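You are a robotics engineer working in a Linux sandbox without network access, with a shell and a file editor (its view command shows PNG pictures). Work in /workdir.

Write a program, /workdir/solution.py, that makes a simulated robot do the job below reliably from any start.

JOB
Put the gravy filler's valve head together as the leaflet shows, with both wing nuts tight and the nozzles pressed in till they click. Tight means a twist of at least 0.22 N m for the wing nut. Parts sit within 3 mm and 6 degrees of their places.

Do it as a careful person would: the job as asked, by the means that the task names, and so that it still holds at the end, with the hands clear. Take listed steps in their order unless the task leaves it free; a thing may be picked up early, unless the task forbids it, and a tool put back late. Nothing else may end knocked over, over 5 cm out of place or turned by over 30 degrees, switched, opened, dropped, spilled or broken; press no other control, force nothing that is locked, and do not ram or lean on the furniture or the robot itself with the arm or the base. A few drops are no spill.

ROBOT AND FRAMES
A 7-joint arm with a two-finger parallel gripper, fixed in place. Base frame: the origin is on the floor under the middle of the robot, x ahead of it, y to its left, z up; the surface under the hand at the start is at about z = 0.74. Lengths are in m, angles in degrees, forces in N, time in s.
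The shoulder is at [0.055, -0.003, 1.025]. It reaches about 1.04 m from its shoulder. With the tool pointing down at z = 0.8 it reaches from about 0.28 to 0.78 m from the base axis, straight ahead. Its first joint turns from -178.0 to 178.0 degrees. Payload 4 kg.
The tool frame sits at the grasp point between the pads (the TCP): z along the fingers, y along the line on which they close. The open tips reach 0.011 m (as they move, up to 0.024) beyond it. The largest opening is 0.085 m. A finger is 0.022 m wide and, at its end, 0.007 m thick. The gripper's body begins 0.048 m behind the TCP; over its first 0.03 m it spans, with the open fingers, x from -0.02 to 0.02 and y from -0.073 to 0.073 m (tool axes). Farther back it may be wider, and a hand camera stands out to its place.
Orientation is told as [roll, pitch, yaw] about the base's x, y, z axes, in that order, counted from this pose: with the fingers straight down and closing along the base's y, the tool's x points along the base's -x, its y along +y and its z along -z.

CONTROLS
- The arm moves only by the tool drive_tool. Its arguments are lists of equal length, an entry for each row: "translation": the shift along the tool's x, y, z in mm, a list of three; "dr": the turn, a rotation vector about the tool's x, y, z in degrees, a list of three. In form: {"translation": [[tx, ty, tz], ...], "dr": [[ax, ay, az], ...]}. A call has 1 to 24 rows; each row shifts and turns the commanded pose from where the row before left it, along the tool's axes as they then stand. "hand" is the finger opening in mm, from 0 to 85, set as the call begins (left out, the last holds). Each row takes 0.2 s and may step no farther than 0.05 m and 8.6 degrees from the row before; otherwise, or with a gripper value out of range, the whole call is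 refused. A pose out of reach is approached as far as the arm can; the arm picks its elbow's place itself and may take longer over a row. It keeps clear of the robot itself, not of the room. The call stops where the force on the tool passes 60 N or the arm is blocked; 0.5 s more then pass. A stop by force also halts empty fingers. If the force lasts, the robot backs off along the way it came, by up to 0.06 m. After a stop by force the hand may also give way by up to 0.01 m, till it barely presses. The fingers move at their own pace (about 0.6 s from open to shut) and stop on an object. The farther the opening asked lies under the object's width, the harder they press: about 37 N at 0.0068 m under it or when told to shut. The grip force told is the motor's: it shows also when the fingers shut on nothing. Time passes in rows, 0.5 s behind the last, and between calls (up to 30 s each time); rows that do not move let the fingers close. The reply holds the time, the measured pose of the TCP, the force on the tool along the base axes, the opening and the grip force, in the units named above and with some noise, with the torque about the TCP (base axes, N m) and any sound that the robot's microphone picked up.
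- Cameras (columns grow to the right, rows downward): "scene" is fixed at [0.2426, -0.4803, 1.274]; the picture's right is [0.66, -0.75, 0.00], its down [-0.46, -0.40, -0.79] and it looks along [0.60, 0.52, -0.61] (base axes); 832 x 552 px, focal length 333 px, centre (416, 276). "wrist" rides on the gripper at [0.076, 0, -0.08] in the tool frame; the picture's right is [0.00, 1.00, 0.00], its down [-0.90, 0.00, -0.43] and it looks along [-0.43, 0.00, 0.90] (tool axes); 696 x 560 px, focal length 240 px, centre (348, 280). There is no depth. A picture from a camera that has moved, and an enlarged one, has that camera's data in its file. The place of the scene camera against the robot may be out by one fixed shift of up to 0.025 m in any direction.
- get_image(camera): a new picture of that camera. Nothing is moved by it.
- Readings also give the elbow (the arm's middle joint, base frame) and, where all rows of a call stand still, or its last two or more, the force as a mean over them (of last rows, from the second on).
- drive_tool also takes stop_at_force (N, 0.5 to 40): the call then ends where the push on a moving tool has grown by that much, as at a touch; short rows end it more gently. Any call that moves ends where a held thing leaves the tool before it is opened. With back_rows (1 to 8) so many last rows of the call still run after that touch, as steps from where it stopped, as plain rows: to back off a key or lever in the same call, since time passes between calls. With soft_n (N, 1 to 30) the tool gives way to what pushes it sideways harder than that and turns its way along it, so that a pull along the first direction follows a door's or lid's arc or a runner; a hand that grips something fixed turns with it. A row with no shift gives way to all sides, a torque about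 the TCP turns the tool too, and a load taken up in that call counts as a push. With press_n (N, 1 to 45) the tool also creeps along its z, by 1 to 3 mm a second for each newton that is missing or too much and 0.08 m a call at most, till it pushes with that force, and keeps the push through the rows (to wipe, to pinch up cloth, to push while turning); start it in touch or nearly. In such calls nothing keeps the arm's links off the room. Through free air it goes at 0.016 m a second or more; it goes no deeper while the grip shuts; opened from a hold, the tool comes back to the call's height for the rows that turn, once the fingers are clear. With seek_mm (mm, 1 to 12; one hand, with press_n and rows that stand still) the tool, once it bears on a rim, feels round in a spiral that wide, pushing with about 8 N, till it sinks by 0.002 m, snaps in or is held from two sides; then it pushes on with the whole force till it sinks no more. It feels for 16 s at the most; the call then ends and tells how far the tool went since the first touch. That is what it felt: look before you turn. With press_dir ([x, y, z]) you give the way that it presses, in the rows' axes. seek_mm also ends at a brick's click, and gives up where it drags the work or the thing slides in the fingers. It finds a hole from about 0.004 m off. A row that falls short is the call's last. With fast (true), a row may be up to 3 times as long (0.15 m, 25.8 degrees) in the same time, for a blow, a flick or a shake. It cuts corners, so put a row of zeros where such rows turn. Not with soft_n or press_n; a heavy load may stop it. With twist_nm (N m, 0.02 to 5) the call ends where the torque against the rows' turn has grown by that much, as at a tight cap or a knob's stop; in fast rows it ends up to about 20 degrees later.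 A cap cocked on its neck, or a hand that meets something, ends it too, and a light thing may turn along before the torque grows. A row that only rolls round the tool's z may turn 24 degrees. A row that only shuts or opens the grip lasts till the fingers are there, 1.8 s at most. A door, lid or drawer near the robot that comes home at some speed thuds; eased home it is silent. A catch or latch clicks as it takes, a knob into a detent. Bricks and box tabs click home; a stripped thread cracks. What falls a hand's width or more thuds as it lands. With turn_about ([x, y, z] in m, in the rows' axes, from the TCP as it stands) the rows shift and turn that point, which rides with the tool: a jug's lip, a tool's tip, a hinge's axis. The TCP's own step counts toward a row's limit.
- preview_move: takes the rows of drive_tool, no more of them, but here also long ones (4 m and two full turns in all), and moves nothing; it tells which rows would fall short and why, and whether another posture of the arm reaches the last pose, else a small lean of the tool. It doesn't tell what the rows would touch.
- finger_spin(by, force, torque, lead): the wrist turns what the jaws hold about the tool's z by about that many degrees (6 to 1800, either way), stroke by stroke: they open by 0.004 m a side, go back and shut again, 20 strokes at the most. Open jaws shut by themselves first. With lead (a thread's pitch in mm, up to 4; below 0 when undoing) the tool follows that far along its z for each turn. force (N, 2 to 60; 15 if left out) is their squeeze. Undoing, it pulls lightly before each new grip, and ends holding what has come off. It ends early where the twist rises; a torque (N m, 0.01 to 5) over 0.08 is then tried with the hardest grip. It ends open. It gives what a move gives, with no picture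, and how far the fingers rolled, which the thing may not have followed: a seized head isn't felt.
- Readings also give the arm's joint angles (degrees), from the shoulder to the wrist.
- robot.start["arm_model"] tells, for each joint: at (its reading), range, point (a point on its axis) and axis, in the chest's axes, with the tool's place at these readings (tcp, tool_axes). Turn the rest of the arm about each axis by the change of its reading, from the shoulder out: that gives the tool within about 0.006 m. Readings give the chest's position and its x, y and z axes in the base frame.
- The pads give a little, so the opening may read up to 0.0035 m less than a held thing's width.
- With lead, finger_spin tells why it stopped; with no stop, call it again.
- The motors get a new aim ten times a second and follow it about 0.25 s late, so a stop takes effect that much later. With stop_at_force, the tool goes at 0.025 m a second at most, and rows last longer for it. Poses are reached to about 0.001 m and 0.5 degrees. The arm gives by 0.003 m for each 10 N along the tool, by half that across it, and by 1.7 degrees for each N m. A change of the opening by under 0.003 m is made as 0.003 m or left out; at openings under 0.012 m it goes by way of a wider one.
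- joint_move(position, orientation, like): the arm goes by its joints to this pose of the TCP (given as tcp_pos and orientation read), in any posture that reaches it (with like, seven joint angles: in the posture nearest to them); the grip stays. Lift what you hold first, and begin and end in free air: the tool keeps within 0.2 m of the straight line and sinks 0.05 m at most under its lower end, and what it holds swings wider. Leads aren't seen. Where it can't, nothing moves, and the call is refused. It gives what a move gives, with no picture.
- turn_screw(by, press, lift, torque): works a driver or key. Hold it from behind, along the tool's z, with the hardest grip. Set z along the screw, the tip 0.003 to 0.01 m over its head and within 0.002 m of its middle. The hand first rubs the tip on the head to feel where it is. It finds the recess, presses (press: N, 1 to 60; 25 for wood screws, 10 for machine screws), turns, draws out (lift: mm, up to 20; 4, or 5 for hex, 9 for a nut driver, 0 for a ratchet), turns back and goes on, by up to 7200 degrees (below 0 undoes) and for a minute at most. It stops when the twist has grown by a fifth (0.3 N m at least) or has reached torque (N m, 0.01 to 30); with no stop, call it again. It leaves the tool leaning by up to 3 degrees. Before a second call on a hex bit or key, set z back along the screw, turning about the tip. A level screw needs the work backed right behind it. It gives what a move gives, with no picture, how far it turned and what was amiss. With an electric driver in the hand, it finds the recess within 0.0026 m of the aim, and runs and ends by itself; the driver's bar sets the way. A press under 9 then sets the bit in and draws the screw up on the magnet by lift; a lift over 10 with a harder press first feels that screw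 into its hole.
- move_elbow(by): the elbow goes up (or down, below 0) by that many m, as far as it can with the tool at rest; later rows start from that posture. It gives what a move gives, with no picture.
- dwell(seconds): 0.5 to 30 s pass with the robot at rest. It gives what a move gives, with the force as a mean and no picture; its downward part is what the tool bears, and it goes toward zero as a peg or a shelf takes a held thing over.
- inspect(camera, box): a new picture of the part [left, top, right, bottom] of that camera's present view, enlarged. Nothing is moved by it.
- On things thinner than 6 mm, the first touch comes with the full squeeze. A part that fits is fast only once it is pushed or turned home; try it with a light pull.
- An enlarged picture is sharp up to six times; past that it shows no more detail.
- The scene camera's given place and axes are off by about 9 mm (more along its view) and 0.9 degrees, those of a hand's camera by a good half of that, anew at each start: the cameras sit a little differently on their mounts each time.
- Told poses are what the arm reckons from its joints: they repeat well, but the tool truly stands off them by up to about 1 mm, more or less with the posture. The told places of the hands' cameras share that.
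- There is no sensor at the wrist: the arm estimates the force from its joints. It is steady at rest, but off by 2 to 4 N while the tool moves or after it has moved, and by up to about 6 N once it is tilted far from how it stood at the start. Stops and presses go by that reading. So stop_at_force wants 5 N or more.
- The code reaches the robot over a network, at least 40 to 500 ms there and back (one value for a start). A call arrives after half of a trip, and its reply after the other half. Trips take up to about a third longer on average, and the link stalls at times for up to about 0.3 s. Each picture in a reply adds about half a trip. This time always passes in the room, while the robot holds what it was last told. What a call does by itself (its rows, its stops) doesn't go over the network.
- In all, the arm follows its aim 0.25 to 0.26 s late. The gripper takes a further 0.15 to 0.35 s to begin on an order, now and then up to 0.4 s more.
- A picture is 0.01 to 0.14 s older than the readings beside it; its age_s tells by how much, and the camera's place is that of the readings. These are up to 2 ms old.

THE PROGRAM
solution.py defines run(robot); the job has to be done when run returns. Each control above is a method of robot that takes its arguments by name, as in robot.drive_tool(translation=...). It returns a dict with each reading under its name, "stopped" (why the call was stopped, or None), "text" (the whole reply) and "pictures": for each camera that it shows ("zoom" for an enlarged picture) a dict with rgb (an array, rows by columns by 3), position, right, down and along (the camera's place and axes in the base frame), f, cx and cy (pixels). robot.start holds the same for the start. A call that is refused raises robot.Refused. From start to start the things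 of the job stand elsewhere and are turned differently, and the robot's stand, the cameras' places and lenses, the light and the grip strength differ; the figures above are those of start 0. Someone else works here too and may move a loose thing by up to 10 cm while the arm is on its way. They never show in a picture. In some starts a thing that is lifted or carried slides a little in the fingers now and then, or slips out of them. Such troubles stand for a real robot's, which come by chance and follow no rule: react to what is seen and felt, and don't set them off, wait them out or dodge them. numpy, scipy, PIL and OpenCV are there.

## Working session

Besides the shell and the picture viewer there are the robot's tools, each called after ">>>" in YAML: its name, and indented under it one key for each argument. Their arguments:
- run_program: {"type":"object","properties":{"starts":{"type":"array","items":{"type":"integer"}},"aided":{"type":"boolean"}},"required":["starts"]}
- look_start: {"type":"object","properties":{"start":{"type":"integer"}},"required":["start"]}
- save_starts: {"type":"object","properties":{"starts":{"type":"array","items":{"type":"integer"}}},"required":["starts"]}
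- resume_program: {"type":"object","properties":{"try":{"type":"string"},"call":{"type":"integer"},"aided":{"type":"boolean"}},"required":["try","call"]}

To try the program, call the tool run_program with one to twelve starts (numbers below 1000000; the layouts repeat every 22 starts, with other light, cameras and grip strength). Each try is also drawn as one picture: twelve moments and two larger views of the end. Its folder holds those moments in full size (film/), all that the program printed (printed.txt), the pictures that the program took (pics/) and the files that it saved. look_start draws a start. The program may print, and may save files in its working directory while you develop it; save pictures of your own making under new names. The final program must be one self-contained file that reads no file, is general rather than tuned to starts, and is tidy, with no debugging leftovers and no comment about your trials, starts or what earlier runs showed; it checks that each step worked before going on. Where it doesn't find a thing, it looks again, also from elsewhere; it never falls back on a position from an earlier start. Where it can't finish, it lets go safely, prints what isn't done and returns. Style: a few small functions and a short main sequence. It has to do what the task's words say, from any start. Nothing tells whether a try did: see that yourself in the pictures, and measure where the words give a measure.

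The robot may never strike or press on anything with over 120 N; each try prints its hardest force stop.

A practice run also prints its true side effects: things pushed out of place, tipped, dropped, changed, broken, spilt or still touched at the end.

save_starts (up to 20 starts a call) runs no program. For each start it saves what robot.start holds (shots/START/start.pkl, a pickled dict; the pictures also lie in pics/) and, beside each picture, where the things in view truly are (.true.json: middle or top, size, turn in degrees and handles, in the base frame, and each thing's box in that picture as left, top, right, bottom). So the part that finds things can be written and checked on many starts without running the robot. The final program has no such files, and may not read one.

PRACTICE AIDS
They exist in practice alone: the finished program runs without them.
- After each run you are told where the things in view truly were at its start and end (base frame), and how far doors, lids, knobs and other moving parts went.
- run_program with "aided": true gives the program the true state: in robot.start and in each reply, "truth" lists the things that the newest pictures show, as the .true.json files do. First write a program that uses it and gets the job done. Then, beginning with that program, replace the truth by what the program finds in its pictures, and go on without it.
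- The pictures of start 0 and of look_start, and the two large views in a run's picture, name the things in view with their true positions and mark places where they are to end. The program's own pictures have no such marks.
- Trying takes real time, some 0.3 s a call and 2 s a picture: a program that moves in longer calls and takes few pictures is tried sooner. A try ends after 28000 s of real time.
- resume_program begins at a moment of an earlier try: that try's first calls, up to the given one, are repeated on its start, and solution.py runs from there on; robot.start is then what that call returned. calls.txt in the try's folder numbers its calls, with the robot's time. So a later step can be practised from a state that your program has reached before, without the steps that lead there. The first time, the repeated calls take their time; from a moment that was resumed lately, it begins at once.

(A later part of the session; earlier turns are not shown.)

```bash
cd /workdir && cat src/60_body.py src/65_bench.py src/70_plan.py
```

```text
# ---------------------------------------------------------------- finding the body

# For each picture of the body: the hand's yaw and tilt, the distance, and how far aside it is seen.
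ROUND_TRIP = [(0, 15, 330, 0), (-10, 10, 320, -0.7), (-60, 35, 280, -0.3), (-130, -10, 290, 0.4),
              (0, -20, 230, 0), (130, -10, 290, -0.4), (60, 35, 280, 0.3), (10, 10, 320, 0.7)]


class Trouble(Exception):
    """The job can't go on."""


def overview(camera, azimuth):
    """The pose and the point for a wide picture of the bench in this direction."""
    point = polar(680, azimuth, TABLE)
    return camera.over(point, 520, azimuth, 22, Z - 0.05 * X), point


def matches(view, shape, poses, reach, cell, count=1):
    return EdgeMap(view, poses[0, :3, 3], reach + 1.5 * shape.radius, cell).search(shape, poses, reach, count)


def find_body(camera):
    """A first pose for the valve body, from wide pictures to all sides if need be."""
    arm, ahead = camera.arm, heading(camera.arm.T[:3, 3])
    arm.jump(overview(camera, ahead)[0])
    for azimuth in np.clip(ahead + np.array([0, 45, -45, -90, 90]), -160, 160):
        T, point = overview(camera, azimuth)
        arm.travel(T, hand=85)
        view = camera.shoot(point, 1)
        score, T = max((matches(view, BODY, spun(pose(p=polar(r, azimuth + aside, TABLE)), 3, 180), 120, 2.5)[0]
                        for r in (500, 680) for aside in range(-54, 55, 18)), key=first)
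        if score > 0.42:
            return refine([view], BODY, T, (6, 4, 3, 2, 2), LEVEL)
    raise Trouble("the valve body is not to be seen")


def fit_body(view, guesses, *reaches):
    """The best fit of the body in one view, from these guesses: its agreement and its pose as the camera has it."""
    fits = [refine([view], BODY, T, reaches, (0.01, 0.01, 0.01, 1e3, 1e3, 5)) for T in guesses]
    return max(((agreement(view, BODY, T), inv(view.camera) @ T) for T in fits), key=first)


def calibrate(camera, body):
    """Picture the body from all round, to learn both its pose and the camera's; gives the pose."""
    views, fits, point = [], [], body[:3, 3] + 40 * Z
    for yaw, tilt, distance, aside in ROUND_TRIP:
        camera.arm.travel(camera.over(point, distance, heading(point) + yaw, tilt, Z - 0.2 * X + aside * Y))
        views.append(camera.shoot(point, distance / 125))
        guesses = [matches(views[-1], BODY, raised(body, up)[None], 35, 1.5)[0][1] for up in range(-18, 19, 6)]
        fits.append(fit_body(views[-1], guesses, 4, 3, 2, 2, 1.3, 0.9, 0.6))
    for reach in (3, 1.5, 1):
        good = [(view, T) for view, (score, T) in zip(views, fits) if score > 0.45]
        if len(good) < 5:
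            raise Trouble("the pictures of the valve body don't agree")
        body = camera.calibrate(good, body)
        for view in views:
            view.camera = view.told @ camera.error
        fits = [fit_body(view, [body], reach, reach, 0.9, 0.6) for view in views]
    return body if body[:3, 1] @ body[:3, 3] > 0 else body @ pose(turn(Z, 180))


def picture(camera, point, height, detail, aside=0.0):
    """A picture of a point from as nearly above as the arm gets, with `detail` pixels to the mm."""
    radius, azimuth = np.hypot(*point[:2]), heading(point)
    eye = polar(np.clip(radius, 450, 830 - height / 3), azimuth, TABLE + height) + aside * polar(1, azimuth + 90)
    T = hand_pose(azimuth, np.clip((radius - 480) / 14, 0, 30))
    camera.arm.travel(aloft(shifted(T, eye - apply(T, camera.mount[:3, 3]))), hand=85)
    return camera.shoot(point, detail / camera.whole.f * np.linalg.norm(eye - point))


# ---------------------------------------------------------------- what lies where

# In the body's frame: the middles of the pictures that cover the bench, and of the spots in each.
TILES = np.array([(u, v, 15) for u in range(-475, 476, 190) for v in (-190, -30, 130, 290)[::(-1) ** (u % 4 // 2)]])
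SPOTS = np.array([(u, v, 0) for u in (-63, 0, 63) for v in (-54, 0, 54)])

# From roomy to tight: the gap beside a part for each finger, the gap kept to other things, and the cost.
FITS = [(6, 5, 0.0), (4, 3, 0.5), (3, 2, 1.2), (2, 1, 2.5)]


def spacing(a, b):
    """Level distance between points."""
    return np.linalg.norm((np.asarray(a) - b)[..., :2], axis=-1)


def locate(view, shape, T, span, reach, cell=2.5, firm=SLIDING):
    """The best fit of a shape within `reach` and `span` degrees of a pose."""
    poses = spun(pose(turn(Z, -span) @ T[:3, :3], T[:3, 3]), 1.5, 2 * span + 1)
    fits = [refine([view], shape, T, (2 * cell, cell, cell, 1.3, 0.9), firm)
            for _, T in matches(view, shape, poses, reach, cell, 6)]
    return best_first(Thing(shape, T, score=agreement(view, shape, T)) for T in fits)[0]


class Bench:
    """The furniture, the loose parts and the fitted ones, as last seen."""

    def __init__(self, camera, body):
        self.camera, self.arm, self.body, self.table = camera, camera.arm, Thing(BODY, body), body[2, 3]
        self.loose, self.fitted, self.failures, self.last_seen = [], [], [], {}
        view = self.overview([self.body])
        self.leaflet = locate(view, LEAFLET, body @ pose(turn(X, 60), (0, 260, 5)), 25, 130)
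        self.low = [locate(view, board, body @ pose(p=(x, 60, 0)), 30, 90) for board, x in zip(BOARDS, (-300, 300))]
        self.low.append(Thing(MOUNTING, body))
        self.low.append(self.find_rest(*self.find_cover()))
        for tile in TILES:
            self.sweep(tile)

    def overview(self, masks):
        T, point = overview(self.camera, heading(self.body.p))
        self.arm.travel(T, hand=85)
        view = self.camera.shoot(point, 1)
        hide([view], masks)
        return view

    def relief(self, margin=1, leaving=()):
        things = [self.body, Thing(LEAFLET_ROOM, self.leaflet.T), *self.low, *self.fitted,
                  *(part for part in self.loose if part.score > 0.3)]
        return Relief(self.table, [thing for thing in things if thing not in leaving], margin)

    def reliefs(self, part):
        return [self.relief(margin, [part]) for _, margin, _ in FITS]

    def those(self, kind):
        return [part for part in self.fitted if part.kind is kind]

    def unfit(self, part):
        """Count a part as loose again."""
        self.fitted.remove(part)
        self.loose.append(part)

    def small(self):
        return [part for part in self.loose if part.kind is not COVERS]

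    def find_cover(self):
        """The cover, and the close views that show it. It is sought near its stand, on the body, and farther off."""
        for y, z, span, reach in ((140, 18, 40, 100), (0, 100, 15, 40), (140, 18, 90, 200), (140, 18, 90, 300)):
            masks = [self.body, *self.fitted] if y else []
            T = locate(self.overview(masks), COVER, self.body.T @ pose(p=(0, y, z)), span, reach, firm=RESTING).T
            views = [picture(self.camera, T[:3, 3], 290, 2.0, aside) for aside in (-65, 65)]
            hide(views, masks)
            T = polished(views, COVERS, locate(views[0], COVER, T, 6, 15, 1.5, FREE).T)
            cover = Thing(COVER, T, COVERS, likeness(views, COVERS, T))
            if cover.score > 0.35:
                self.loose = [*self.small(), cover]
                return cover, views
        raise Trouble("the cover is not to be seen")

    def find_rest(self, cover, views):
        """The stand under the cover. What shows of it is told from shadows by its colour."""
        view = views[0]
        hide([view], [cover, self.leaflet, *self.low], 2)
        view.log, view.slopes = view.log - view.log.mean(2, keepdims=True), {}
        under = pose(turn(Z, heading(cover.T[:3, 0])), np.r_[cover.p[:2], self.table])
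        rest = locate(view, REST, under, 45, 100, 1.5)
        return rest if rest.score > 0.27 else Thing(REST, under)

    def update(self, views, spots, least, masked):
        """Replace what is known around these spots by the parts that the views show at least so well."""
        tall = [self.body, *self.fitted, *(part for part in self.loose if part.kind is COVERS)]
        for board in self.low[:2]:
            board.T = refine(views, board.shape, board.T, (3, 1.5, 0.9), (2, 2, 1e4, 1e7, 1e7, 3e4))
        hide(views, [self.leaflet] + tall * masked)
        hide_edges(views, self.low + tall)
        kept = [part for part in self.small() if np.abs(part.p - spots)[:, :2].max(1).min() > 29]
        seen = scan(views, self.relief(leaving=self.small()), spots, [part for part in self.small() if part not in kept])
        seen = [part for part in seen if part.score > least
                and not any(other.kind is part.kind and gap(part.T, other.T) < 6 for other in self.fitted)]
        self.loose = [part for part in self.loose if part.kind is COVERS]
        for part in best_first(seen) + kept:
            if all(spacing(part.p, other.p) > 12 for other in self.small()):
                self.loose.append(part)

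    def sweep(self, tile, masked=True):
        view = picture(self.camera, apply(self.body.T, tile), 380, 2.0)
        self.update([view], apply(self.body.T, tile + SPOTS), 0.26, masked)

    def beside(self, point, reach):
        """A point, and the middles of the loose parts near it."""
        return np.array([point, *(part.p for part in self.small() if 25 < spacing(part.p, point) < reach)])

    def look(self, point):
        """See the parts at and beside a point from two sides."""
        views = [picture(self.camera, point, 290, 3.0, aside) for aside in (-65, 65)]
        self.update(views, self.beside(point, 70), 0.35, False)

    def promise(self, part):
        return part.score - 0.2 * sum(spacing(T[:3, 3], part.p) < 35 for T in self.failures)

    def find(self, kind):
        """A loose part of this kind, seen just now. If none is known, the bench is searched anew."""
        if kind is COVERS:
            cover, views = self.find_cover()
            self.update(views, self.beside(cover.p, 110), 0.35, False)
            return cover
        for offset in ((0, 0, 0), (95, 80, 0), (-95, -80, 0)):
            tiles = list(TILES + offset)
            while tiles:
                while known := [part for part in self.loose if part.kind is kind]:
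                    point = max(known, key=self.promise).p
                    self.look(point)
                    for part in best_first(self.loose):
                        if part.kind is kind and spacing(part.p, point) < 25:
                            return part
                    self.last_seen[kind] = point
                tiles.sort(key=lambda tile: spacing(apply(self.body.T, tile), self.last_seen.get(kind, self.body.p)))
                self.sweep(tiles.pop(0), masked=False)
        raise Trouble(f"no {kind.name} is left to be seen")

    def free_spots(self, part):
        """Three roomy places on the table between the robot and the body."""
        relief, chosen = self.relief(leaving=[part]), []
        room = ndimage.distance_transform_edt(relief.map <= self.table + 1)
        spots = apply(self.body.T, [(u, v, 0) for u in range(-420, 421, 20) for v in range(-150, -69, 20)])
        for spot in sorted(spots, key=lambda p: 0.3 * abs(np.hypot(*p[:2]) - 540) - min(room[relief.cells(p)], 80)):
            if room[relief.cells(spot)] > 35 and all(spacing(spot, other) > 110 for other in chosen):
                chosen.append(spot)
        return chosen[:3]


# ---------------------------------------------------------------- choosing grips

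@dataclass(eq=False)
class Grip:
    """The tool's pose in a part's frame."""
    G: np.ndarray
    kind: Kind
    waist: Waist
    weakness: float = 0.0

    def corners(self):
        """The corners of the barely open hand, in the part's frame."""
        boxes = fingers(self.waist.width, FITS[-1][0]) + PALM
        return np.float32(apply(self.G, [corner for box in boxes for corner in itertools.product(*box)]))


@dataclass(eq=False)
class Stop:
    """One end of a move: the part's pose, the fingers' opening, and what speaks against it."""
    T: np.ndarray = None
    opening: float = 0.0
    cost: float = np.inf


@dataclass(eq=False)
class Move:
    grip: Grip = None
    start: Stop = None
    end: Stop = None
    cost: float = np.inf


@functools.cache
def grips(kind):
    """The grips that put enough of the pads on a waist of the part, and none on a wider place."""
    found = []
    for waist in kind.waists:
        T, tip, half = pose(waist.R, waist.middle), fingertip(waist.width), waist.length / 2
        line, cloud = np.outer(np.arange(0.25 - half, half, 0.5), Z), apply(inv(T), kind.shape.cloud)
        wider = cloud[np.abs(np.abs(cloud[:, 1]) - waist.width / 2 - 8) < 7]
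        limit = 0 if kind.round and waist.rough else 90 if kind.reversible else 135 if kind.leans else 45
        for pitch, roll, aside, depth in itertools.product(
                np.arange(-limit, limit + 1, 7.5), (0, 180)[:1 + waist.rough], (0, -3.5, 3.5, -7, 7, -8.5, 8.5),
                np.arange(4 - half, 14, max(1.5, half / 5))):
            G = pose(turn(Y, pitch) @ DOWN @ turn(Z, roll)) @ pose(p=(aside, 0, depth - tip))
            on_pad, fouls = (np.minimum(11 - np.abs(P[:, 0]), tip - P[:, 2])
                             for P in (apply(inv(G), line), apply(inv(G), wider)))
            covered = 0.5 * np.clip(on_pad / 3, 0, 1).sum()
            if covered > 3.4 and np.all(fouls < -1.5):
                found.append(Grip(T @ G, kind, waist, waist.weakness + 6 / min(covered, 16) + abs(aside) / 20))
    return found


def box_points(boxes, step):
    """Points all over some boxes."""
    grids = [np.stack(np.meshgrid(*(np.linspace(a, b, 2 + int(abs(b - a) / step)) for a, b in box)), -1) for box in boxes]
    return np.concatenate([grid[~ndimage.binary_erosion(np.ones(grid.shape[:3]))] for grid in grids])


@functools.cache
def hand_points(width, stroke):
    """Points all over the hand, as each finger opens from this width by `stroke`; and on the open pads alone."""
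    boxes = fingers(width, stroke)
    return (np.concatenate([box_points(boxes[:4], 4), box_points(boxes[4:] + PALM + FITTINGS, 10)]),
            box_points(fingers(width + 2 * stroke)[:4], 3))


def way_out(T):
    """The most nearly upward direction that runs along the pads."""
    return unit(Z - T[..., :3, 1] * T[..., 2, 1:2])


def strain(tools):
    """How awkward these tool poses are; infinite where the arm can't take them."""
    tilt, cant = np.degrees([np.arccos(np.clip(-tools[..., 2, 2], -1, 1)), np.arcsin(np.clip(tools[..., 2, 1], -1, 1))])
    left, down = np.zeros(tilt.shape), (tilt < 66) & (np.abs(cant) < 47)
    left[down] = slack(tools[down])
    left[left > 0] = np.minimum(left[left > 0], 5 + slack(raised(tools[left > 0], HOVER)))
    return np.where(left > 0, (tilt / 60) ** 2 + (cant / 25) ** 2 + np.clip(1 - left / 15, 0, 1), np.inf)


def awkwardness(choices, poses, relief):
    """For each grip and each pose of its part, the strain; infinite also where a corner of the hand fouls something."""
    G = np.array([grip.G for grip in choices]).reshape(-1, 1, 4, 4)
    costs = np.concatenate([strain(poses @ some) for some in np.array_split(G, 1 + len(G) * len(poses) // 40000)])
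    for grip, row in zip(choices, costs):
        able = np.flatnonzero(row < np.inf)
        row[able[relief.headroom(apply(poses[able], grip.corners)) < 2]] = np.inf
    return costs


def repeats(tools, failures):
    """A cost for tool poses that are like those of tries that failed."""
    return sum(np.clip(2 - apart(tools, T) / 25, 0, 2) for T in failures if gap(tools, T).min() < 50)


def clear(grip, T, stroke, relief):
    """Whether the hand gets to and from a part at T without touching it or anything else."""
    tool, (hand, pads) = T @ grip.G, hand_points(grip.waist.width, stroke)
    out, hand = way_out(tool), apply(tool, hand)
    if any(relief.headroom(hand + far * out) < 2 for far in (0, 12, 28, 50)):
        return False
    swept = apply(grip.G, pads) + np.arange(0, 30, 4)[:, None, None] * (out @ T[:3, :3])
    return not grip.kind.shape.holds(swept, -1).any()


def roomiest(grip, poses, costs, reliefs, limit=99):
    """Of these poses of the part, the best for the grip that leaves the hand clear and costs under `limit`."""
    best = Stop()
    for (stroke, _, cost), relief in zip(FITS, reliefs):
        for i in np.argsort(costs):
            if costs[i] + cost >= min(best.cost, limit):
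                break
            if clear(grip, poses[i], stroke, relief):
                best = Stop(poses[i], grip.waist.width + 2 * stroke, costs[i] + cost)
    return best


def goals(kind, places):
    """Every pose in which such a part fills one of the places, and a cost of nothing for each."""
    turns = spun(np.eye(4), 30, 180 if kind is NUTS else 1)
    poses = np.concatenate([kind.alike(T @ R) for T in places for R in turns])
    return poses, np.zeros(len(poses))


def parking(bench, part, places, reliefs):
    """Poses on free spots or on its stand for a part that has to be taken anew, and what the way on from each costs."""
    kind, options = part.kind, []
    if kind is COVERS:
        return kind.alike(raised(bench.low[-1].T, 18)), np.full(2, 3.0)
    for spot, (tilt, extra) in itertools.product(bench.free_spots(part), kind.parks):
        for T in shifted(kind.postures(tilt)[::2], spot):
            rest = T if tilt > 45 else shifted(pose(turn(Z, heading(T[:3, 0]))) @ kind.postures(0)[0], spot)
            onward = plan(Thing(kind.shape, rest, kind), *goals(kind, places), reliefs, bench.failures)
            options += [(like, 1.5 + extra + min(onward.cost, 9)) for like in kind.alike(T)]
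    return np.array([T for T, _ in options]).reshape(-1, 4, 4), np.array([cost for _, cost in options])


def plan(part, poses, costs, reliefs, failures):
    """The best move of a part to one of the poses, unlike the tries that failed."""
    choices, sources, best = grips(part.kind), part.kind.alike(part.T), Move()
    picks = awkwardness(choices, sources, reliefs[-1]) + np.array([[grip.weakness] for grip in choices])
    picks += repeats(sources @ np.array([grip.G for grip in choices])[:, None], failures)
    usable = np.flatnonzero(picks.min(1) < np.inf)
    puts = awkwardness([choices[i] for i in usable], poses, reliefs[-1]) + costs
    puts[np.ix_(np.array([choices[i].waist.rough for i in usable], bool), costs == 0)] = np.inf
    cheapest = puts.min(1, initial=np.inf)
    for n in np.argsort(picks[usable].min(1) + cheapest):
        grip = choices[usable[n]]
        start = roomiest(grip, sources, picks[usable[n]], reliefs, min(best.cost, 99) - cheapest[n])
        end = roomiest(grip, poses, puts[n], reliefs, min(best.cost, 99) - start.cost)
        if end.cost < np.inf:
            best = Move(grip, start, end, start.cost + end.cost)
    return best


def next_move(bench, part, places):
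    """The best move of a part straight into a place, or else to where it can be taken anew."""
    reliefs = bench.reliefs(part)
    move = plan(part, *goals(part.kind, places), reliefs, bench.failures) if places else Move()
    if move.cost < 5:
        return move
    aside = plan(part, *parking(bench, part, places, reliefs), reliefs, bench.failures)
    return aside if aside.cost < move.cost else move


def drag_shifts(bench, part):
    """Level shifts that are open to a hemmed-in or distant part: those after which it can be taken, else the most freeing."""
    relief, cloud = bench.relief(0, [part, bench.low[-1]] if part.kind is COVERS else [part]), part.cloud[::5]
    reliefs = bench.reliefs(part)
    low, tall = (ndimage.distance_transform_edt(relief.map < cloud[:, 2].min() + height) for height in (3, 35))

    def overlap(shift):
        return np.sum(cloud[:, 2] < relief.height(cloud + shift) - 2)

    def gain(shift):
        cells, far = relief.cells(cloud + shift), np.hypot(*(part.p + shift)[:2])
        return min(low[cells].min(), 30) + min(tall[cells].min(), 80) - 0.5 * max(far, 680)

    def cost(shift):
        T = shifted(part.T, shift)
        T = raised(T, max(0, -reliefs[-1].headroom(apply(T, part.shape.cloud))) * (part.kind is COVERS))
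        return min(plan(Thing(part.shape, T, part.kind), T[None], np.ones(1), reliefs, []).cost, 20) - gain(shift) / 15

    shifts = [shift for far in (20, 40) for shift in polar(far, np.arange(0, 360, 20))
              if all(overlap(share * shift) <= overlap(0) + 2 for share in (0.15, 0.3, 0.6, 1))]
    return sorted(shifts, key=cost)


def drag_plan(bench, part):
    """A pose with the shut fingers behind the part, or else on top of it, and their way from there; or None."""
    own, relief, hand = Relief(bench.table, [part], 2), bench.relief(2, [part]), hand_points(0, 0)[0]
    top, options, best = part.cloud[:, 2].max(), [], (np.inf, None)
    tools = np.array([hand_pose(heading(part.p) + yaw, tilt, np.r_[part.p[:2], top]) @ pose(p=-fingertip(0) * Z)
                      for yaw in range(-135, 136, 15) for tilt in range(-30, 51, 10)])
    for rank, shift in enumerate(drag_shifts(bench, part)[:6]):
        ahead, side = unit(shift), unit(np.cross(Z, shift))
        for back, aside in itertools.product(range(0, 41, 8), (0, -7, 7)):
            poses = shifted(tools, aside * side - back * ahead)
            costs = strain(poses) + repeats(poses, bench.failures) + 0.3 * rank + abs(aside) / 20
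            options += [(cost, T, shift, ahead, side) for cost, T in zip(costs, poses) if cost < np.inf]
    for cost, T, shift, ahead, side in sorted(options, key=first):
        if cost >= best[0]:
            break
        points = apply(T, hand)
        lane = points[np.abs((points - part.p) @ side) < 3]
        if len(lane):
            tip, over = lane[lane[:, 2].argmin()], points[own.height(points) > bench.table]
            way = shift + max((part.p - tip) @ ahead - 14, 0) * ahead
            free = min(relief.headroom(points + share * way) for share in np.linspace(0, 1, 6)) - 3
            drop = min(free, own.headroom(over) + 3 if len(over) else free)
            bite = top - tip[2] + drop
            T, cost = raised(T, -drop), cost + max(14 - bite, 0) / 3
            if bite > 2 and cost < best[0] and (tip - part.p) @ ahead < 2 and min(slack(T), slack(shifted(T, way))) > 0:
                best = cost, (T, way)
    return best[1]
```

```bash
cd /workdir && cat src/80_moves.py src/85_nuts.py src/90_main.py
```

```text
# ---------------------------------------------------------------- handling parts

def close_up(camera, T, shape):
    """A picture filled by a part at T, from where the hand is."""
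    far = gap(camera.arm.T @ camera.mount, T)
    return camera.shoot(T[:3, 3], np.clip(far / (1.2 * shape.radius + 18), 1, 6))


def take(bench, grip, start):
    """Pick up the part that was seen at the start of a move; gives its pose in the tool's frame, or None."""
    arm, kind = bench.arm, grip.kind
    out = way_out(start.T @ grip.G)
    if arm.travel(shifted(start.T @ grip.G, HOVER * out), hand=start.opening):
        return None
    view = close_up(bench.camera, start.T, kind.shape)
    T = refine([view], kind.shape, start.T, (2, 1.3, 0.9, 0.6), (10, 10, 60, 1e5, 1e5, 1e4))
    if agreement(view, kind.shape, T) < 0.25:
        return None
    tool = T @ grip.G
    if not (arm.ease(shifted(tool, 12 * out)) or arm.ease(tool, 3, 8)) or gap(arm.T, tool) < 2:
        hold = shifted(inv(grip.G), (inv(arm.T) @ tool)[:3, 3] * (1, 0, 1))
        arm.grip(grip.waist.width - 9)
        if abs(arm.width - grip.waist.width) < 2.5 and not arm.go(shifted(arm.aim, HOVER * out), stride=5, stop_at_force=20):
            return hold
    arm.grip(start.opening)
    arm.go(shifted(tool, HOVER * out))


SURE = 0.45
SLIDES = list(itertools.product((0, -5, 5, -10, 10), (0, -4, 4, 8), (0, -13, 13, -26, 26)))   # along x and z, and in pitch


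def in_hand(bench, kind, hold):
    """The held part's pose in the tool's frame as the camera shows it, or None.

    In doubt a second picture is taken before another background, to tell the part's edges from the rest."""
    arm, here = bench.arm, bench.arm.aim
    view = close_up(bench.camera, arm.T @ hold, kind.shape)

    def fit(x, z, pitch):
        guess = view.tool @ pose(turn(Y, pitch) @ hold[:3, :3], hold[:3, 3] + (x, 0, z))
        T = refine([view], kind.shape, guess, firm=(1, 3, 1, 1e6, 100, 1e6), axes=view.tool[:3, :3])
        return agreement(view, kind.shape, T), T

    score, T = fit(0, 0, 0)
    if score < SURE:
        arm.go(raised(here, 30), shifted(here, polar(20, heading(bench.body.p) + 45, 30)))
        view.keep_shared(close_up(bench.camera, arm.T @ hold, kind.shape))
        arm.go(raised(here, 30), here)
        (score, T), slid = fit(0, 0, 0), max((fit(*slide) for slide in SLIDES), key=first)
        score, T = slid if slid[0] > score + 0.06 else (score, T)
    seen = inv(view.tool) @ T
    seen[1, 3] = hold[1, 3]
    return None if score < 0.2 or not arm.holding() else seen if apart(seen, hold) > 4 else blend(hold, seen, 0.5)


def let_go(arm, opening):
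    """Stop pressing, open the fingers and rise."""
    arm.go(arm.T)
    arm.grip(opening)
    arm.go(raised(arm.aim, HOVER), stride=15)


def set_down(bench, hold, end):
    """Lower the held part onto the table at the end of a move and let go of it; tells whether it got there."""
    arm, tool = bench.arm, end.T @ inv(hold)
    if arm.travel(raised(tool, HOVER)):
        return False
    arm.ease(raised(tool, 8)) or arm.ease(raised(tool, -3), 1.5, 5)
    let_go(arm, end.opening)
    return True


def insert(bench, kind, hold, end):
    """Slide the held part down into its place, feeling for it if it catches; tells whether it got there."""
    arm, tool = bench.arm, end.T @ inv(hold)

    def short():
        return arm.T[2, 3] - tool[2, 3]

    arm.ease(raised(tool, kind.entry + 5)) or arm.ease(raised(tool, -1.5), 1.5, 6)
    if 1.5 < short() < kind.entry + 3:
        arm.go(arm.aim, press_n=10, seek_mm=4, press_dir=(-Z @ arm.T[:3, :3]).tolist())
    return short() < 1.5


def in_place(bench, kind, T):
    """Whether the camera, from where the hand is, shows such a part at T."""
    view = close_up(bench.camera, T, kind.shape)
    seen = refine([view], kind.shape, T, (1.3, 0.9, 0.6), (1, 1, 5, 1e3, 1e3, 100))
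    return agreement(view, kind.shape, seen) > 0.25 and gap(seen, T) < 3


def drag(bench, part):
    """Push or draw a part out into the open with the shut fingers."""
    arm, way = bench.arm, drag_plan(bench, part)
    bench.failures.append(way[0] if way else part.T)
    if way and not arm.travel(raised(way[0], HOVER), hand=0):
        arm.ease(raised(way[0], 25)) or arm.ease(way[0], 2, 9)
        arm.go(shifted(arm.aim, way[1]), stride=4, stop_at_force=25)
        arm.go(raised(arm.aim, HOVER), stride=15)
        part.T = shifted(part.T, 0.6 * way[1])


def sags(bench, hold):
    """Whether the held cover hangs askew in the fingers, so that it could sweep the tubes off."""
    seen = in_hand(bench, COVERS, hold)
    return seen is None or angle(seen[:3, 0], hold[:3, 0]) > 10


def deliver(bench, move, hold):
    """Carry the held part over its place, look at it and put it in; tells whether it got there."""
    arm, kind = bench.arm, move.grip.kind
    if kind is COVERS and sags(bench, hold) or arm.travel(raised(move.end.T @ inv(hold), HOVER)):
        return False
    seen = in_hand(bench, kind, hold)
    return seen is not None and insert(bench, kind, seen, move.end)


def way_back(bench, part, move, places):
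    """Where to set down a held part that didn't get into its place: on a free spot, else where it came from."""
    reliefs = bench.reliefs(part)
    poses, costs = parking(bench, part, places, reliefs)
    end = roomiest(move.grip, poses, strain(poses @ move.grip.G) + costs, reliefs)
    return end if end.cost < np.inf else move.start


def advance(bench, part, places):
    """Bring a part into one of the places, or a step nearer to it; tells whether it is seen in a place."""
    arm, move = bench.arm, next_move(bench, part, places)
    if move.cost == np.inf:
        return drag(bench, part)
    hold, end = take(bench, move.grip, move.start), move.end
    if hold is None:
        bench.failures.append(move.start.T @ move.grip.G)
        return False
    if any(gap(T, end.T) < 1 for T in places):
        if deliver(bench, move, hold):
            let_go(arm, end.opening)
            part.T = end.T
            return in_place(bench, part.kind, end.T)
        arm.upset, end = True, way_back(bench, part, move, places)
    for stop in (end, move.start):
        if arm.holding() and set_down(bench, hold, stop):
            part.T = stop.T
            return False
    part.T = arm.T @ hold
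    arm.put_down()
    return False


def fills(part, place):
    return gap(part.T, place) < 2.5 and angle(part.T[:3, 2], Z) % (172 if part.kind.reversible else 360) < 8


def fit(bench, kind, places):
    """Find a part of this kind and bring it into one of these places, or nearer to it."""
    part = bench.find(kind)
    if any(fills(part, T) for T in places) or advance(bench, part, places):
        bench.loose.remove(part)
        bench.fitted.append(part)
    else:
        bench.last_seen[kind] = part.p


def review(bench):
    """After a mishap, look at the uppermost of the fitted parts, and count those that are gone as loose again."""
    for i, part in reversed(list(enumerate(bench.fitted))):
        if not part.fast and not any(later.kind is COVERS or spacing(later.p, part.p) < 5 for later in bench.fitted[i + 1:]):
            bench.arm.travel(hand_pose(heading(part.p), 0, np.r_[part.p[:2], CARRY]), hand=85)
            if not in_place(bench, part.kind, part.T):
                bench.unfit(part)
    bench.arm.upset = False


def right_cover(bench):
    """If the cover has slid off its stand, lay it back while no tubes are in the hand's way."""
    for _ in range(5):
        cover = bench.find(COVERS)
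        if cover.p[2] > bench.table + 15.5:
            return
        advance(bench, cover, [])


# ---------------------------------------------------------------- the wing nuts

PITCH = 1.25     # of the studs' thread
TWIST = 0.5      # N m at which a nut counts as tight, with a margin for the reading's noise
HUB, SPAN = 18.7, 56.0   # across a nut's hub, and an opening that clears its wings


def over_nut(nut, yaw):
    """The tool pointing down with its camera toward `yaw` and its fingertips beside a nut's hub."""
    return hand_pose(yaw, 0, nut.p + (fingertip(HUB) - 8) * Z)


def wrist_for(nut):
    """The last joint's angle that lines the pads up with a nut's wings and leaves room for a stroke."""
    return (heading(nut.T[:3, 0]) - heading(nut.p) + 60) % 180 - 60


def gauge(bench, nut):
    """See a nut on its stud from both sides of the cover; gives the gap between the two, or None if it is gone."""
    views = []
    for side in (-90, 90):
        bench.arm.travel(raised(over_nut(nut, heading(bench.body.T[:3, 1]) + side), HOVER + 6), hand=85)
        views.append(bench.camera.shoot(nut.p, 2.5))
    fits = [refine(views, NUT, matches(views[0], NUT, spun(pose(p=nut.p + up * Z), 6, 180), 4, 0.7)[0][1],
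                   (2, 1.3, 0.9, 0.6, 0.6), (0.1, 0.1, 0.01, 1e3, 1e3, 1)) for up in (-3, 0, 3, 6)]
    score, T = max(((likeness(views, NUTS, T), T) for T in fits), key=first)
    if score < 0.3:
        return bench.unfit(nut)
    nut.T = T
    hide(views, [nut])
    cover = refine(views, COVER, bench.those(COVERS)[0].T, (2, 1.3, 0.9, 0.6), (1, 1, 0.01, 1e7, 1e7, 1e5))
    return nut.p[2] - cover[2, 3] - 18.5


def screw(arm, nut, degrees, pace):
    """Turn a nut clockwise with its wings between the fingers, `pace` degrees a row; tells whether it went tight."""
    stop = None
    arm.travel(raised(over_nut(nut, heading(nut.p) + wrist_for(nut)), 30), hand=SPAN)
    while degrees > 10 and not stop:
        wrist = wrist_for(nut)
        stroke = min(degrees, wrist + 110, 180)
        arm.roll(posture(arm.aim)[6] - wrist, 23)
        arm.ease(over_nut(nut, heading(nut.p) + wrist))
        arm.grip(HUB - 10)
        arm.go(raised(arm.aim, -1))
        stop = arm.roll(stroke, pace, twist_nm=TWIST)
        turned = wrist - posture(arm.T)[6]
        nut.T = pose(turn(Z, -turned) @ nut.T[:3, :3], nut.p - turned / 360 * PITCH * Z)
        degrees -= stroke
        arm.grip(SPAN)
    arm.go(raised(arm.aim, HOVER))
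    return "torque" in str(stop)


def run_down(bench, nut):
    """Spin a nut well onto its stud, but not down to the cover, which it would lever up; tells whether it is there."""
    for _ in range(5):
        left = gauge(bench, nut)
        if left is None or left < 4.2:
            return left is not None
        screw(bench.arm, nut, 360 * min((left - 2) / PITCH, 4), 23)
    raise Trouble("a wing nut doesn't follow its thread")


def tighten(bench, nuts):
    """Run both nuts down, then turn them in turn, so that the cover stays level, till both are tight on it."""
    if all(run_down(bench, nut) for nut in nuts):
        in_a_row = 0
        for nut in nuts * 12:
            in_a_row = in_a_row + 1 if screw(bench.arm, nut, 240, 5) else 0
            if in_a_row == 4:
                break
        for nut in nuts:
            left = gauge(bench, nut)
            nut.fast = in_a_row == 4 and left is not None and left < 2.2


# ---------------------------------------------------------------- the nozzles

NOZZLE_HOME = 113.0   # the height of its middle above the table


def press(bench, nozzle):
    """Press on a nozzle with the shut fingertips, harder each time, till it clicks or is seen to be home."""
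    arm, home = bench.arm, pose(p=np.r_[nozzle.p[:2], bench.table + NOZZLE_HOME])
    tool = hand_pose(heading(nozzle.p), 0, home[:3, 3] + (22 + fingertip(0)) * Z)
    arm.travel(raised(tool, 20), hand=0)
    clicks = arm.clicks
    for force in (30, 38, 45):
        arm.ease(tool, 2, 6)
        arm.follow([arm.aim] * 10, press_n=force)
        down = arm.T[2, 3] < tool[2, 3] + 2.5
        arm.go(raised(tool, 20), stride=10)
        if down and arm.clicks > clicks:
            break
    else:
        arm.go(raised(tool, HOVER), hand=85)
        if not in_place(bench, NOZZLES, home if down else nozzle.T):
            return bench.unfit(nozzle)
    if down:
        nozzle.T, nozzle.fast = home, True


def press_home(bench, nozzles):
    for nozzle in nozzles:
        if not nozzle.fast:
            press(bench, nozzle)


# ---------------------------------------------------------------- the job

@dataclass(frozen=True)
class Step:
    """A kind of part, its places along the body, the height at which its middle comes to rest, and what makes it fast."""
    kind: Kind
    xs: tuple
    height: float
    fasten: object = None

    def done(self, bench):
        return sum(part.fast or not self.fasten for part in bench.those(self.kind)) == len(self.xs)

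    def vacant(self, bench):
        places = [bench.body.T @ pose(p=(x, 0, self.height)) for x in self.xs]
        return [T for T in places if not any(spacing(part.p, T[:3, 3]) < 5 for part in bench.those(self.kind))]


LEAFLET_STEPS = [Step(SEATS, POCKETS, 41), Step(POPPETS, POCKETS, 57), Step(SPRINGS, POCKETS, 74.6),
                 Step(TUBES, POCKETS, 64.5), Step(COVERS, (0,), 95), Step(NUTS, STUDS, 121, tighten),
                 Step(NOZZLES, POCKETS, 120, press_home)]


def undone(bench):
    return [step for step in LEAFLET_STEPS if bench is None or not step.done(bench)]


def assemble(bench):
    """Work at the first of the leaflet's steps that isn't done, till there is none."""
    tries = collections.Counter()
    while steps := undone(bench):
        step, places = steps[0], steps[0].vacant(bench)
        tries[step, bool(places)] += 1
        if tries[step, bool(places)] > (30 if places else 4):
            raise Trouble(f"a {step.kind.name} won't go home")
        if places:
            fit(bench, step.kind, places)
        else:
            step.fasten(bench, bench.those(step.kind))
        if bench.arm.upset:
            review(bench)


def run(robot):
    arm, bench = Arm(robot), None
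    try:
        camera = Camera(arm)
        bench = Bench(camera, calibrate(camera, find_body(camera)))
        right_cover(bench)
        assemble(bench)
        print("The valve head is together: the wing nuts are tight and the nozzles are home.")
    except (Trouble, robot.Refused) as trouble:
        print(f"Stopped: {trouble}. Steps not done:", ", ".join(step.kind.name for step in undone(bench)))
    arm.put_down()
    arm.go(aloft(raised(arm.aim, 2 * HOVER)))
```

```bash
cd /workdir && cat dev/live.py dev/off.py dev/probe.py dev/full.py dev/ed.py dev/util.py dev/mont.py; ls dev runs | head -150; df -h . | tail -1
```

```text
"dev harness: runs src with logging wrappers"
import sys,time,pickle,os; sys.path.insert(0,'/workdir/dev')
import numpy as np, cv2
from util import load,draw
from rec import Rec
def setup(robot):
    m=load(); r=Rec(robot); r.truth={}; LOG=open('log.txt','w'); n=[0]
    def say(*a):
        LOG.write(f"c{r.n} "+' '.join(str(np.round(x,2).tolist() if isinstance(x,(np.ndarray,float,np.floating)) else x) for x in a)+'\n'); LOG.flush()
    m.say=say; m.rec=r
    def note(rep):
        for t in rep.get('truth') or []:
            c=1000*np.array(t['centre']); r.truth={k:v for k,v in r.truth.items() if k[0]!=t['name'] or np.linalg.norm(np.array(k[1])-c)>14}; r.truth[(t['name'],tuple(c))]=t
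    oi=r.inspect
    def insp(**k):
        rep=oi(**k); note(rep); r.last_truth=rep.get('truth') or []; return rep
    r.inspect=insp
    def true(kind,p):
        L=[t for t in r.last_truth if kind.name in t['name']]
        if not L: return ''
        t=min(L,key=lambda t:np.linalg.norm(1000*np.array(t['centre'])-p)); return f"true{(1000*np.array(t['centre'])-p).round(1).tolist()} t{t['tilt']}"
    m.true=true
    def wrap(o,name,after):
        f=getattr(o,name)
        def g(*a,**k):
            t=time.process_time(); res=f(*a,**k); after(res,time.process_time()-t,*a); return res
        setattr(o,name,g)
    tilt=lambda T:int(round(float(m.angle(T[:3,2],m.Z)))); down=lambda T:180-tilt(T)
    def snap(tag,view,items):
        n[0]+=1; cv2.imwrite(f'v{n[0]:03d}_{tag}.jpg',draw(view,items)[...,::-1])
    m.snap=snap; last={}
    wrap(m.Camera,'shoot',lambda v,t,*a:last.update(view=v))
    wrap(m,'agreement',lambda s,t,view,shape,T,*a:last.update(fit=(s,shape,T),all=last.get('all',[])[:3]+[s],best=max(last.get('best',(0,)),(s,shape,T),key=m.first)))
    wrap(m,'close_up',lambda v,t,*a:last.update(prev=last.get('cu'),single=last.get('fit',[0])[0],cu=v,best=(0,),all=[]))
    wrap(m.View,'keep_shared',lambda _,t,v,o:last.update(cu=v))
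    wrap(m,'review',lambda _,t,b:say(' REVIEWED',len(b.fitted)))
    wrap(m,'calibrate',lambda T,t,*a:say('body',T[:3,3],m.heading(T[:3,0]),f'{t:.0f}s'))
    wrap(m.Bench,'__init__',lambda _,t,b,*a:say('bench',f'{t:.0f}s',[round(x.score,2) for x in (b.leaflet,*b.low)],[(p.kind.name[:3],round(p.score,2)) for k in (*m.SMALL_PARTS,m.COVERS) for p in m.best_first(b.loose) if p.kind is k]))
    def found(p,t,b,k): say('FIND',k.name,p.p.round(),'t',tilt(p.T),'s',p.score,true(k,p.p),f'{t:.0f}s'); snap('find',last['view'],[(q.shape,q.T,(0,255,0) if q is p else (255,0,255)) for q in b.loose if m.spacing(q.p,p.p)<110]+[(q.shape,q.T,(0,255,255)) for q in b.low])
    wrap(m.Bench,'find',found)
    def planned(x,t,*a): say(' plan',None) if x.grip is None else say(' plan w',x.grip.waist.width,'tilts',down(x.start.T@x.grip.G),down(x.end.T@x.grip.G),'open',x.start.opening,x.end.opening,'cost',x.start.cost,x.end.cost,'to',x.end.T[:3,3].round(),tilt(x.end.T),f'{t:.0f}s')
    wrap(m,'next_move',planned)
    def took(h,t,b,g,st):
        s,shape,T=last['fit']; say(' take',h is not None,'agree',s,'moved',T[:3,3]-st.T[:3,3],'w',b.arm.width); snap('take',last['cu'],[(shape,T)])
    wrap(m,'take',took)
    def inh(h,t,cam,k,h0):
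        s,shape,T=last['best']; say('   scores first',last.get('single'),'nominal',last['all'][0],'best',s); pickle.dump((h0,k.name),open(f'hold{r.n}.pkl','wb')); seen=m.inv(last['cu'].tool)@T; v=m.Rotation.from_matrix(seen[:3,:3]@h0[:3,:3].T).as_rotvec(degrees=True)
        tr=[x for x in r.last_truth if k.name in x['name']]; e=min((m.apply(m.inv(last['cu'].tool),1000*np.array(x['centre']))-h0[:3,3] for x in tr),key=np.linalg.norm,default=np.zeros(0))
        say(' hand',h is not None,'agree',s,'d',(seen-h0)[:3,3].round(1),'pitch',round(v[1],1),'true',e.round(1)); snap('hand',last['cu'],[(shape,T)])
    wrap(m,'in_hand',inh)
    wrap(m,'insert',lambda ok,t,b,k,h,e:say(' insert',ok,((b.arm.T@h)[:3,3]-e.T[:3,3]).round(1),b.arm.reply['contact_force'],'SEEK' if 'feel' in b.arm.reply['text'] or 'first touch' in b.arm.reply['text'] else ''))
    def inp(ok,t,b,k,T):
        s,shape,S=last['fit']; say(' placed',ok,'agree',s,(S-T)[:3,3].round(1),true(k,T[:3,3])); snap('placed',last['cu'],[(shape,S)])
    wrap(m,'in_place',inp)
    wrap(m,'set_down',lambda ok,t,b,h,e:say(' set down',ok))
    wrap(m,'drag_plan',lambda x,t,*a:say(' DRAG',None if x is None else (down(x[0]),x[1].round().tolist()),f'{t:.0f}s'))
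    wrap(m.Arm,'travel',lambda st,t,a,*r_:say(' TRAVEL STOP',st,a.T[:3,3].round()) if st else None)
    wrap(m.Arm,'jump',lambda st,t,a,*r_:say(' jump'))
    wrap(m.Bench,'sweep',lambda st,t,b,tile,*r_:say(' sweep',tile) if len(b.fitted) or b.failures else None)
    def gauged(g,t,b,nut): say(' gauge',g,'at',(nut.p-b.table*m.Z).round(1),'yaw',round(m.heading(nut.T[:3,0])%180),true(m.NUTS,nut.p),true(m.COVERS,[p for p in b.fitted if p.kind is m.COVERS][0].p)); snap('gauge',last['view'],[(nut.shape,nut.T)])
    wrap(m,'gauge',gauged)
    wrap(m,'screw',lambda ok,t,a,nut,d,p:say(' screw',round(d),ok,'yaw',round(m.heading(nut.T[:3,0])%180)))
    wrap(m,'press',lambda ok,t,b,n:say(' press',n.fast,b.arm.clicks))
    def save(_,t,b,*a):
        pickle.dump(dict(error=b.camera.error,mount=b.camera.mount,count=b.camera.count,body=b.body.T,leaflet=b.leaflet.T,low=[x.T for x in b.low],aim=b.arm.aim,failures=b.failures,
            loose=[(p.kind.name,p.T,p.score) for p in b.loose],fitted=[(p.kind.name,p.T,p.score,p.fast) for p in b.fitted]),open(f'state{r.n+r.n0}.pkl','wb'))
    r.n0=0; of=m.Bench.find; m.Bench.find=lambda b,k:(save(0,0,b),of(b,k))[1]; wrap(m,'run_down',save); wrap(m.Bench,'__init__',save)
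    return m,r
def restore(m,r,path):
    D=pickle.load(open(path,'rb')); arm=m.Arm(r); arm.aim=D['aim']; cam=object.__new__(m.Camera)
    st=pickle.load(open('/workdir/shots/0/start.pkl','rb')); import json,glob
    d=os.path.dirname(path); js=sorted(glob.glob(d+'/pics/000_wrist.json')); p=json.load(open(js[0])); p['rgb']=st['pictures']['wrist']['rgb']
    cam.arm=arm; cam.whole=m.View(p); cam.error,cam.mount,cam.count=D['error'],D['mount'],D['count']
    b=object.__new__(m.Bench); K={k.name:k for k in (*m.SMALL_PARTS,m.COVERS)}; Th=m.Thing
    b.camera,b.arm,b.body,b.table=cam,arm,Th(m.BODY,D['body']),D['body'][2,3]; b.leaflet=Th(m.LEAFLET,D['leaflet'])
    b.low=[Th(s,T) for s,T in zip((*m.BOARDS,m.MOUNTING,m.REST),D['low'])]; b.last_seen,b.failures={},D['failures']
    b.loose,b.fitted=([Th(K[n].shape,T,K[n],*s) for n,T,*s in D[k]] for k in ('loose','fitted'))
    return b
import sys; sys.path.insert(0,'/workdir/dev')
from util import *
import live
m=load(); globals().update({k:v for k,v in m.__dict__.items() if not k.startswith('__')})
def state(path):
    st=pickle.load(open('/workdir/shots/0/start.pkl','rb'))
    return live.restore(m,types.SimpleNamespace(start=st),'/workdir/runs/'+path+'.pkl')
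import re
def shots(run,b):
    "call number -> function giving the View"
    d='/workdir/runs/'+run; L=open(d+'/trace.txt').read().splitlines(); fs=sorted(glob.glob(d+'/pics/*_zoom.json'),key=lambda f:int(os.path.basename(f).split('_')[0])); out={}; w=85
    calls=[]
    for l in L:
        x=re.search(r'\] w([\d.]+) g',l)
        if x: w=float(x.group(1))
        if ' inspect ' in l: calls.append((int(l.split()[0]),w))
    def get(f,w):
        p=json.load(open(f)); p['rgb']=cv2.imread(f[:-5]+'.png')[...,::-1].copy(); return b.camera.view(p,w)
    return {n:(lambda f=f,w=w:get(f,w)) for (n,w),f in zip(calls,fs)}
def first_state(run): return run+'/'+min((os.path.basename(f)[:-4] for f in glob.glob(f'/workdir/runs/{run}/state*.pkl')),key=lambda s:int(s[5:]))
import sys; sys.path.insert(0,'/workdir/dev')
from live import setup
import numpy as np
def run(robot):
    m,r=setup(robot); m.SURE=1.0; fit=m.fit
    def probe(b,kind,places):
        n=len(b.fitted); fit(b,kind,places)
        if len(b.fitted)>n and len(b.those(kind))==(1 if kind is m.COVERS else 2):
            part=b.fitted[-1]; m.say('PROBE',kind.name)
            b.arm.travel(m.hand_pose(m.heading(part.p),0,np.r_[part.p[:2],m.CARRY]),hand=85); m.in_place(b,kind,part.T)
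            if kind is not m.COVERS:
                loose=list(b.loose); b.unfit(part); b.look(part.p)
                m.say('  relook',[(q.kind.name,round(q.score,2),m.fills(q,part.T),(q.p-part.p).round(1).tolist()) for q in b.loose if m.spacing(q.p,part.p)<30]); b.loose=loose; b.fitted.append(part)
    m.fit=probe
    try: m.run(r)
    finally:
        import resource,time; m.say('END cpu',round(time.process_time()),'MB',resource.getrusage(0).ru_maxrss//1024)
import sys; sys.path.insert(0,'/workdir/dev')
from live import setup
def run(robot):
    m,r=setup(robot)
    try: m.run(r)
    finally:
        import resource,time; m.say('END cpu',round(time.process_time()),'MB',resource.getrusage(0).ru_maxrss//1024)
def sub(f,a,b,n=1):
    f='/workdir/'+f; s=open(f).read(); assert s.count(a)>=1,(f,a); open(f,'w').write(s.replace(a,b,n))
def cut(f,a,b,new):
    f='/workdir/'+f; s=open(f).read(); i=s.index(a); j=s.index(b,i) if b else len(s); open(f,'w').write(s[:i]+new+s[j:])
import glob,pickle,sys,types,time
import numpy as np, cv2
sys.path.insert(0,'/workdir/dev')
from mont import mont
np.set_printoptions(precision=2,suppress=True,linewidth=200)
def source(): return ''.join(open(f).read() for f in sorted(glob.glob('/workdir/src/*.py')))
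def load():
    m=types.ModuleType('lib'); sys.modules['lib']=m
    open('/tmp/lib_src.py','w').write(source())
    exec(compile(source(),'/tmp/lib_src.py','exec'),m.__dict__); return m
def draw(view,items,zoom=1,crop=None,gamma=1):
    im=cv2.resize(view.rgb,None,fx=zoom,fy=zoom,interpolation=cv2.INTER_CUBIC)
    if gamma!=1: im=(255*(im/255)**gamma).astype(np.uint8)
    for it in items:
        shape,T=it[:2]; col=it[2] if len(it)>2 else (255,0,255)
        P,D,w=(a[0] for a in shape.outline(T[None],view.eye))
        for p,ww in zip((view.project(P)+0.5)*zoom-0.5,w):
            if ww>0.1 and abs(p).max()<9000: cv2.circle(im,(int(p[0]*16),int(p[1]*16)),12,col,-1,cv2.LINE_AA,4)
        if len(it)>3:
            p=view.project(T[:3,3])*zoom
            if abs(p).max()<9000: cv2.putText(im,it[3],(int(p[0])+12,int(p[1])-12),0,0.45,col,1,cv2.LINE_AA)
    if crop is not None:
        c=view.project(crop[0])*zoom; h=int(crop[1]*view.scale(crop[0])*zoom)
        im=cv2.getRectSubPix(im,(2*h,2*h),(float(c[0]),float(c[1])))
        if len(crop)>2: im=cv2.resize(im,(crop[2],crop[2]),interpolation=cv2.INTER_AREA)
    return im
import json
def runpics(d,pat='zoom'):
    out=[]
    for f in sorted(glob.glob(f'/workdir/runs/{d}/pics/*{pat}.png')):
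        p=json.load(open(f[:-4]+'.json')); p['rgb']=cv2.imread(f)[...,::-1].copy(); out.append(p)
    return out
class FakeCam:
    pass
def offline_cam(m,d):
    c=object.__new__(m.Camera); c.error=np.eye(4)
    s=int(d.split('start')[1]); st=pickle.load(open(f'/workdir/shots/{s}/start.pkl','rb'))
    a=m.Arm(types.SimpleNamespace(start=st)); c.__init__(a); return c
import os
def dataset(m,s):
    d=[x for x in glob.glob(f'/workdir/runs/*_start{s}') if os.path.exists(x+'/data.pkl')][0]
    D=pickle.load(open(d+'/data.pkl','rb')); cam=offline_cam(m,os.path.basename(d)); cam.error=D['error']; cam.mount=D['mount']
    def view(i):
        tag,p,w,T=D['log'][i]; return cam.view({**p,'rgb':cv2.imdecode(p['rgb'],1)},w)
    D['view']=view; D['cam']=cam
    D['idx']=lambda name:[i for i,l in enumerate(D['log']) if l[0]==name or (isinstance(l[0],tuple) and l[0][0]==name)]
    return D
def furniture(m,s):
    f=pickle.load(open('/workdir/dev/furn.pkl','rb'))[s]; Th=m.Thing
    return [Th(m.BODY,f['body']),Th(m.LEAFLET,f['leaflet']),Th(m.COVER,f['cover']),Th(m.MOUNTING,f['body']),Th(m.BOARDS[0],f['b0']),Th(m.BOARDS[1],f['b1']),Th(m.REST,f['rest'])]
import sys,glob
from PIL import Image, ImageDraw
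def mont(fs,out,cols=3,scale=1.0):
    ims=[Image.open(f).convert('RGB') if isinstance(f,str) else Image.fromarray(f) for f in fs]
    w=int(max(i.width for i in ims)*scale);h=int(max(i.height for i in ims)*scale)
    rows=(len(ims)+cols-1)//cols
    W=Image.new('RGB',(w*cols,h*rows))
    for i,(m,f) in enumerate(zip(ims,fs)):
        m=m.resize((int(m.width*scale),int(m.height*scale)),Image.LANCZOS)
        ImageDraw.Draw(m).text((3,3),f.split('/')[-1] if isinstance(f,str) else str(i),fill=(255,0,255))
        W.paste(m,((i%cols)*w,(i//cols)*h))
    W.save(out)
if __name__=='__main__':
    mont(sys.argv[3:],'/workdir/pics/m1.png',int(sys.argv[1]),float(sys.argv[2]))
dev:
__pycache__
ba0.py
ba1.py
base.py
ed.py
full.py
furn.pkl
lay.py
live.py
meas.py
meas2.py
meas3.py
meas4.py
meas5.py
mech0.py
mkfurn.py
mont.py
off.py
probe.py
rec.py
scanall.sh
see.py
t_body.py
t_cal.py
t_close.py
t_clut.py
t_design.py
t_find.py
t_furn.py
t_ik.py
t_leaf.py
t_miss.py
t_plan.py
t_scan.py
t_top.py
util.py

runs:
003_start0
004_start0
005_start0
006_start0
007_start21
007_start4
007_start7
007_start9
008_start0
008_start21
009_start0
010_start0
011_start0
012_start0
012_start12
015_start0
015_start1
015_start10
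015_start2
015_start3
015_start4
015_start5
015_start6
015_start7
015_start8
015_start9
016_start11
016_start12
016_start13
016_start14
016_start15
016_start16
016_start17
016_start18
016_start19
016_start20
016_start21
017_start2
018_start2
019_start0
019_start3
020_start0
020_start1
020_start10
020_start11
020_start3
020_start9
021_start1
022_start1
023_start26
023_start29
023_start30
023_start31
023_start34
023_start36
023_start39
023_start42
023_start44
023_start46
024_start26
024_start31
024_start36
024_start42
024_start47
024_start49
024_start50
024_start54
024_start55
024_start57
024_start59
024_start60
/dev/vda        252G  6.6G   75G   9% /
```

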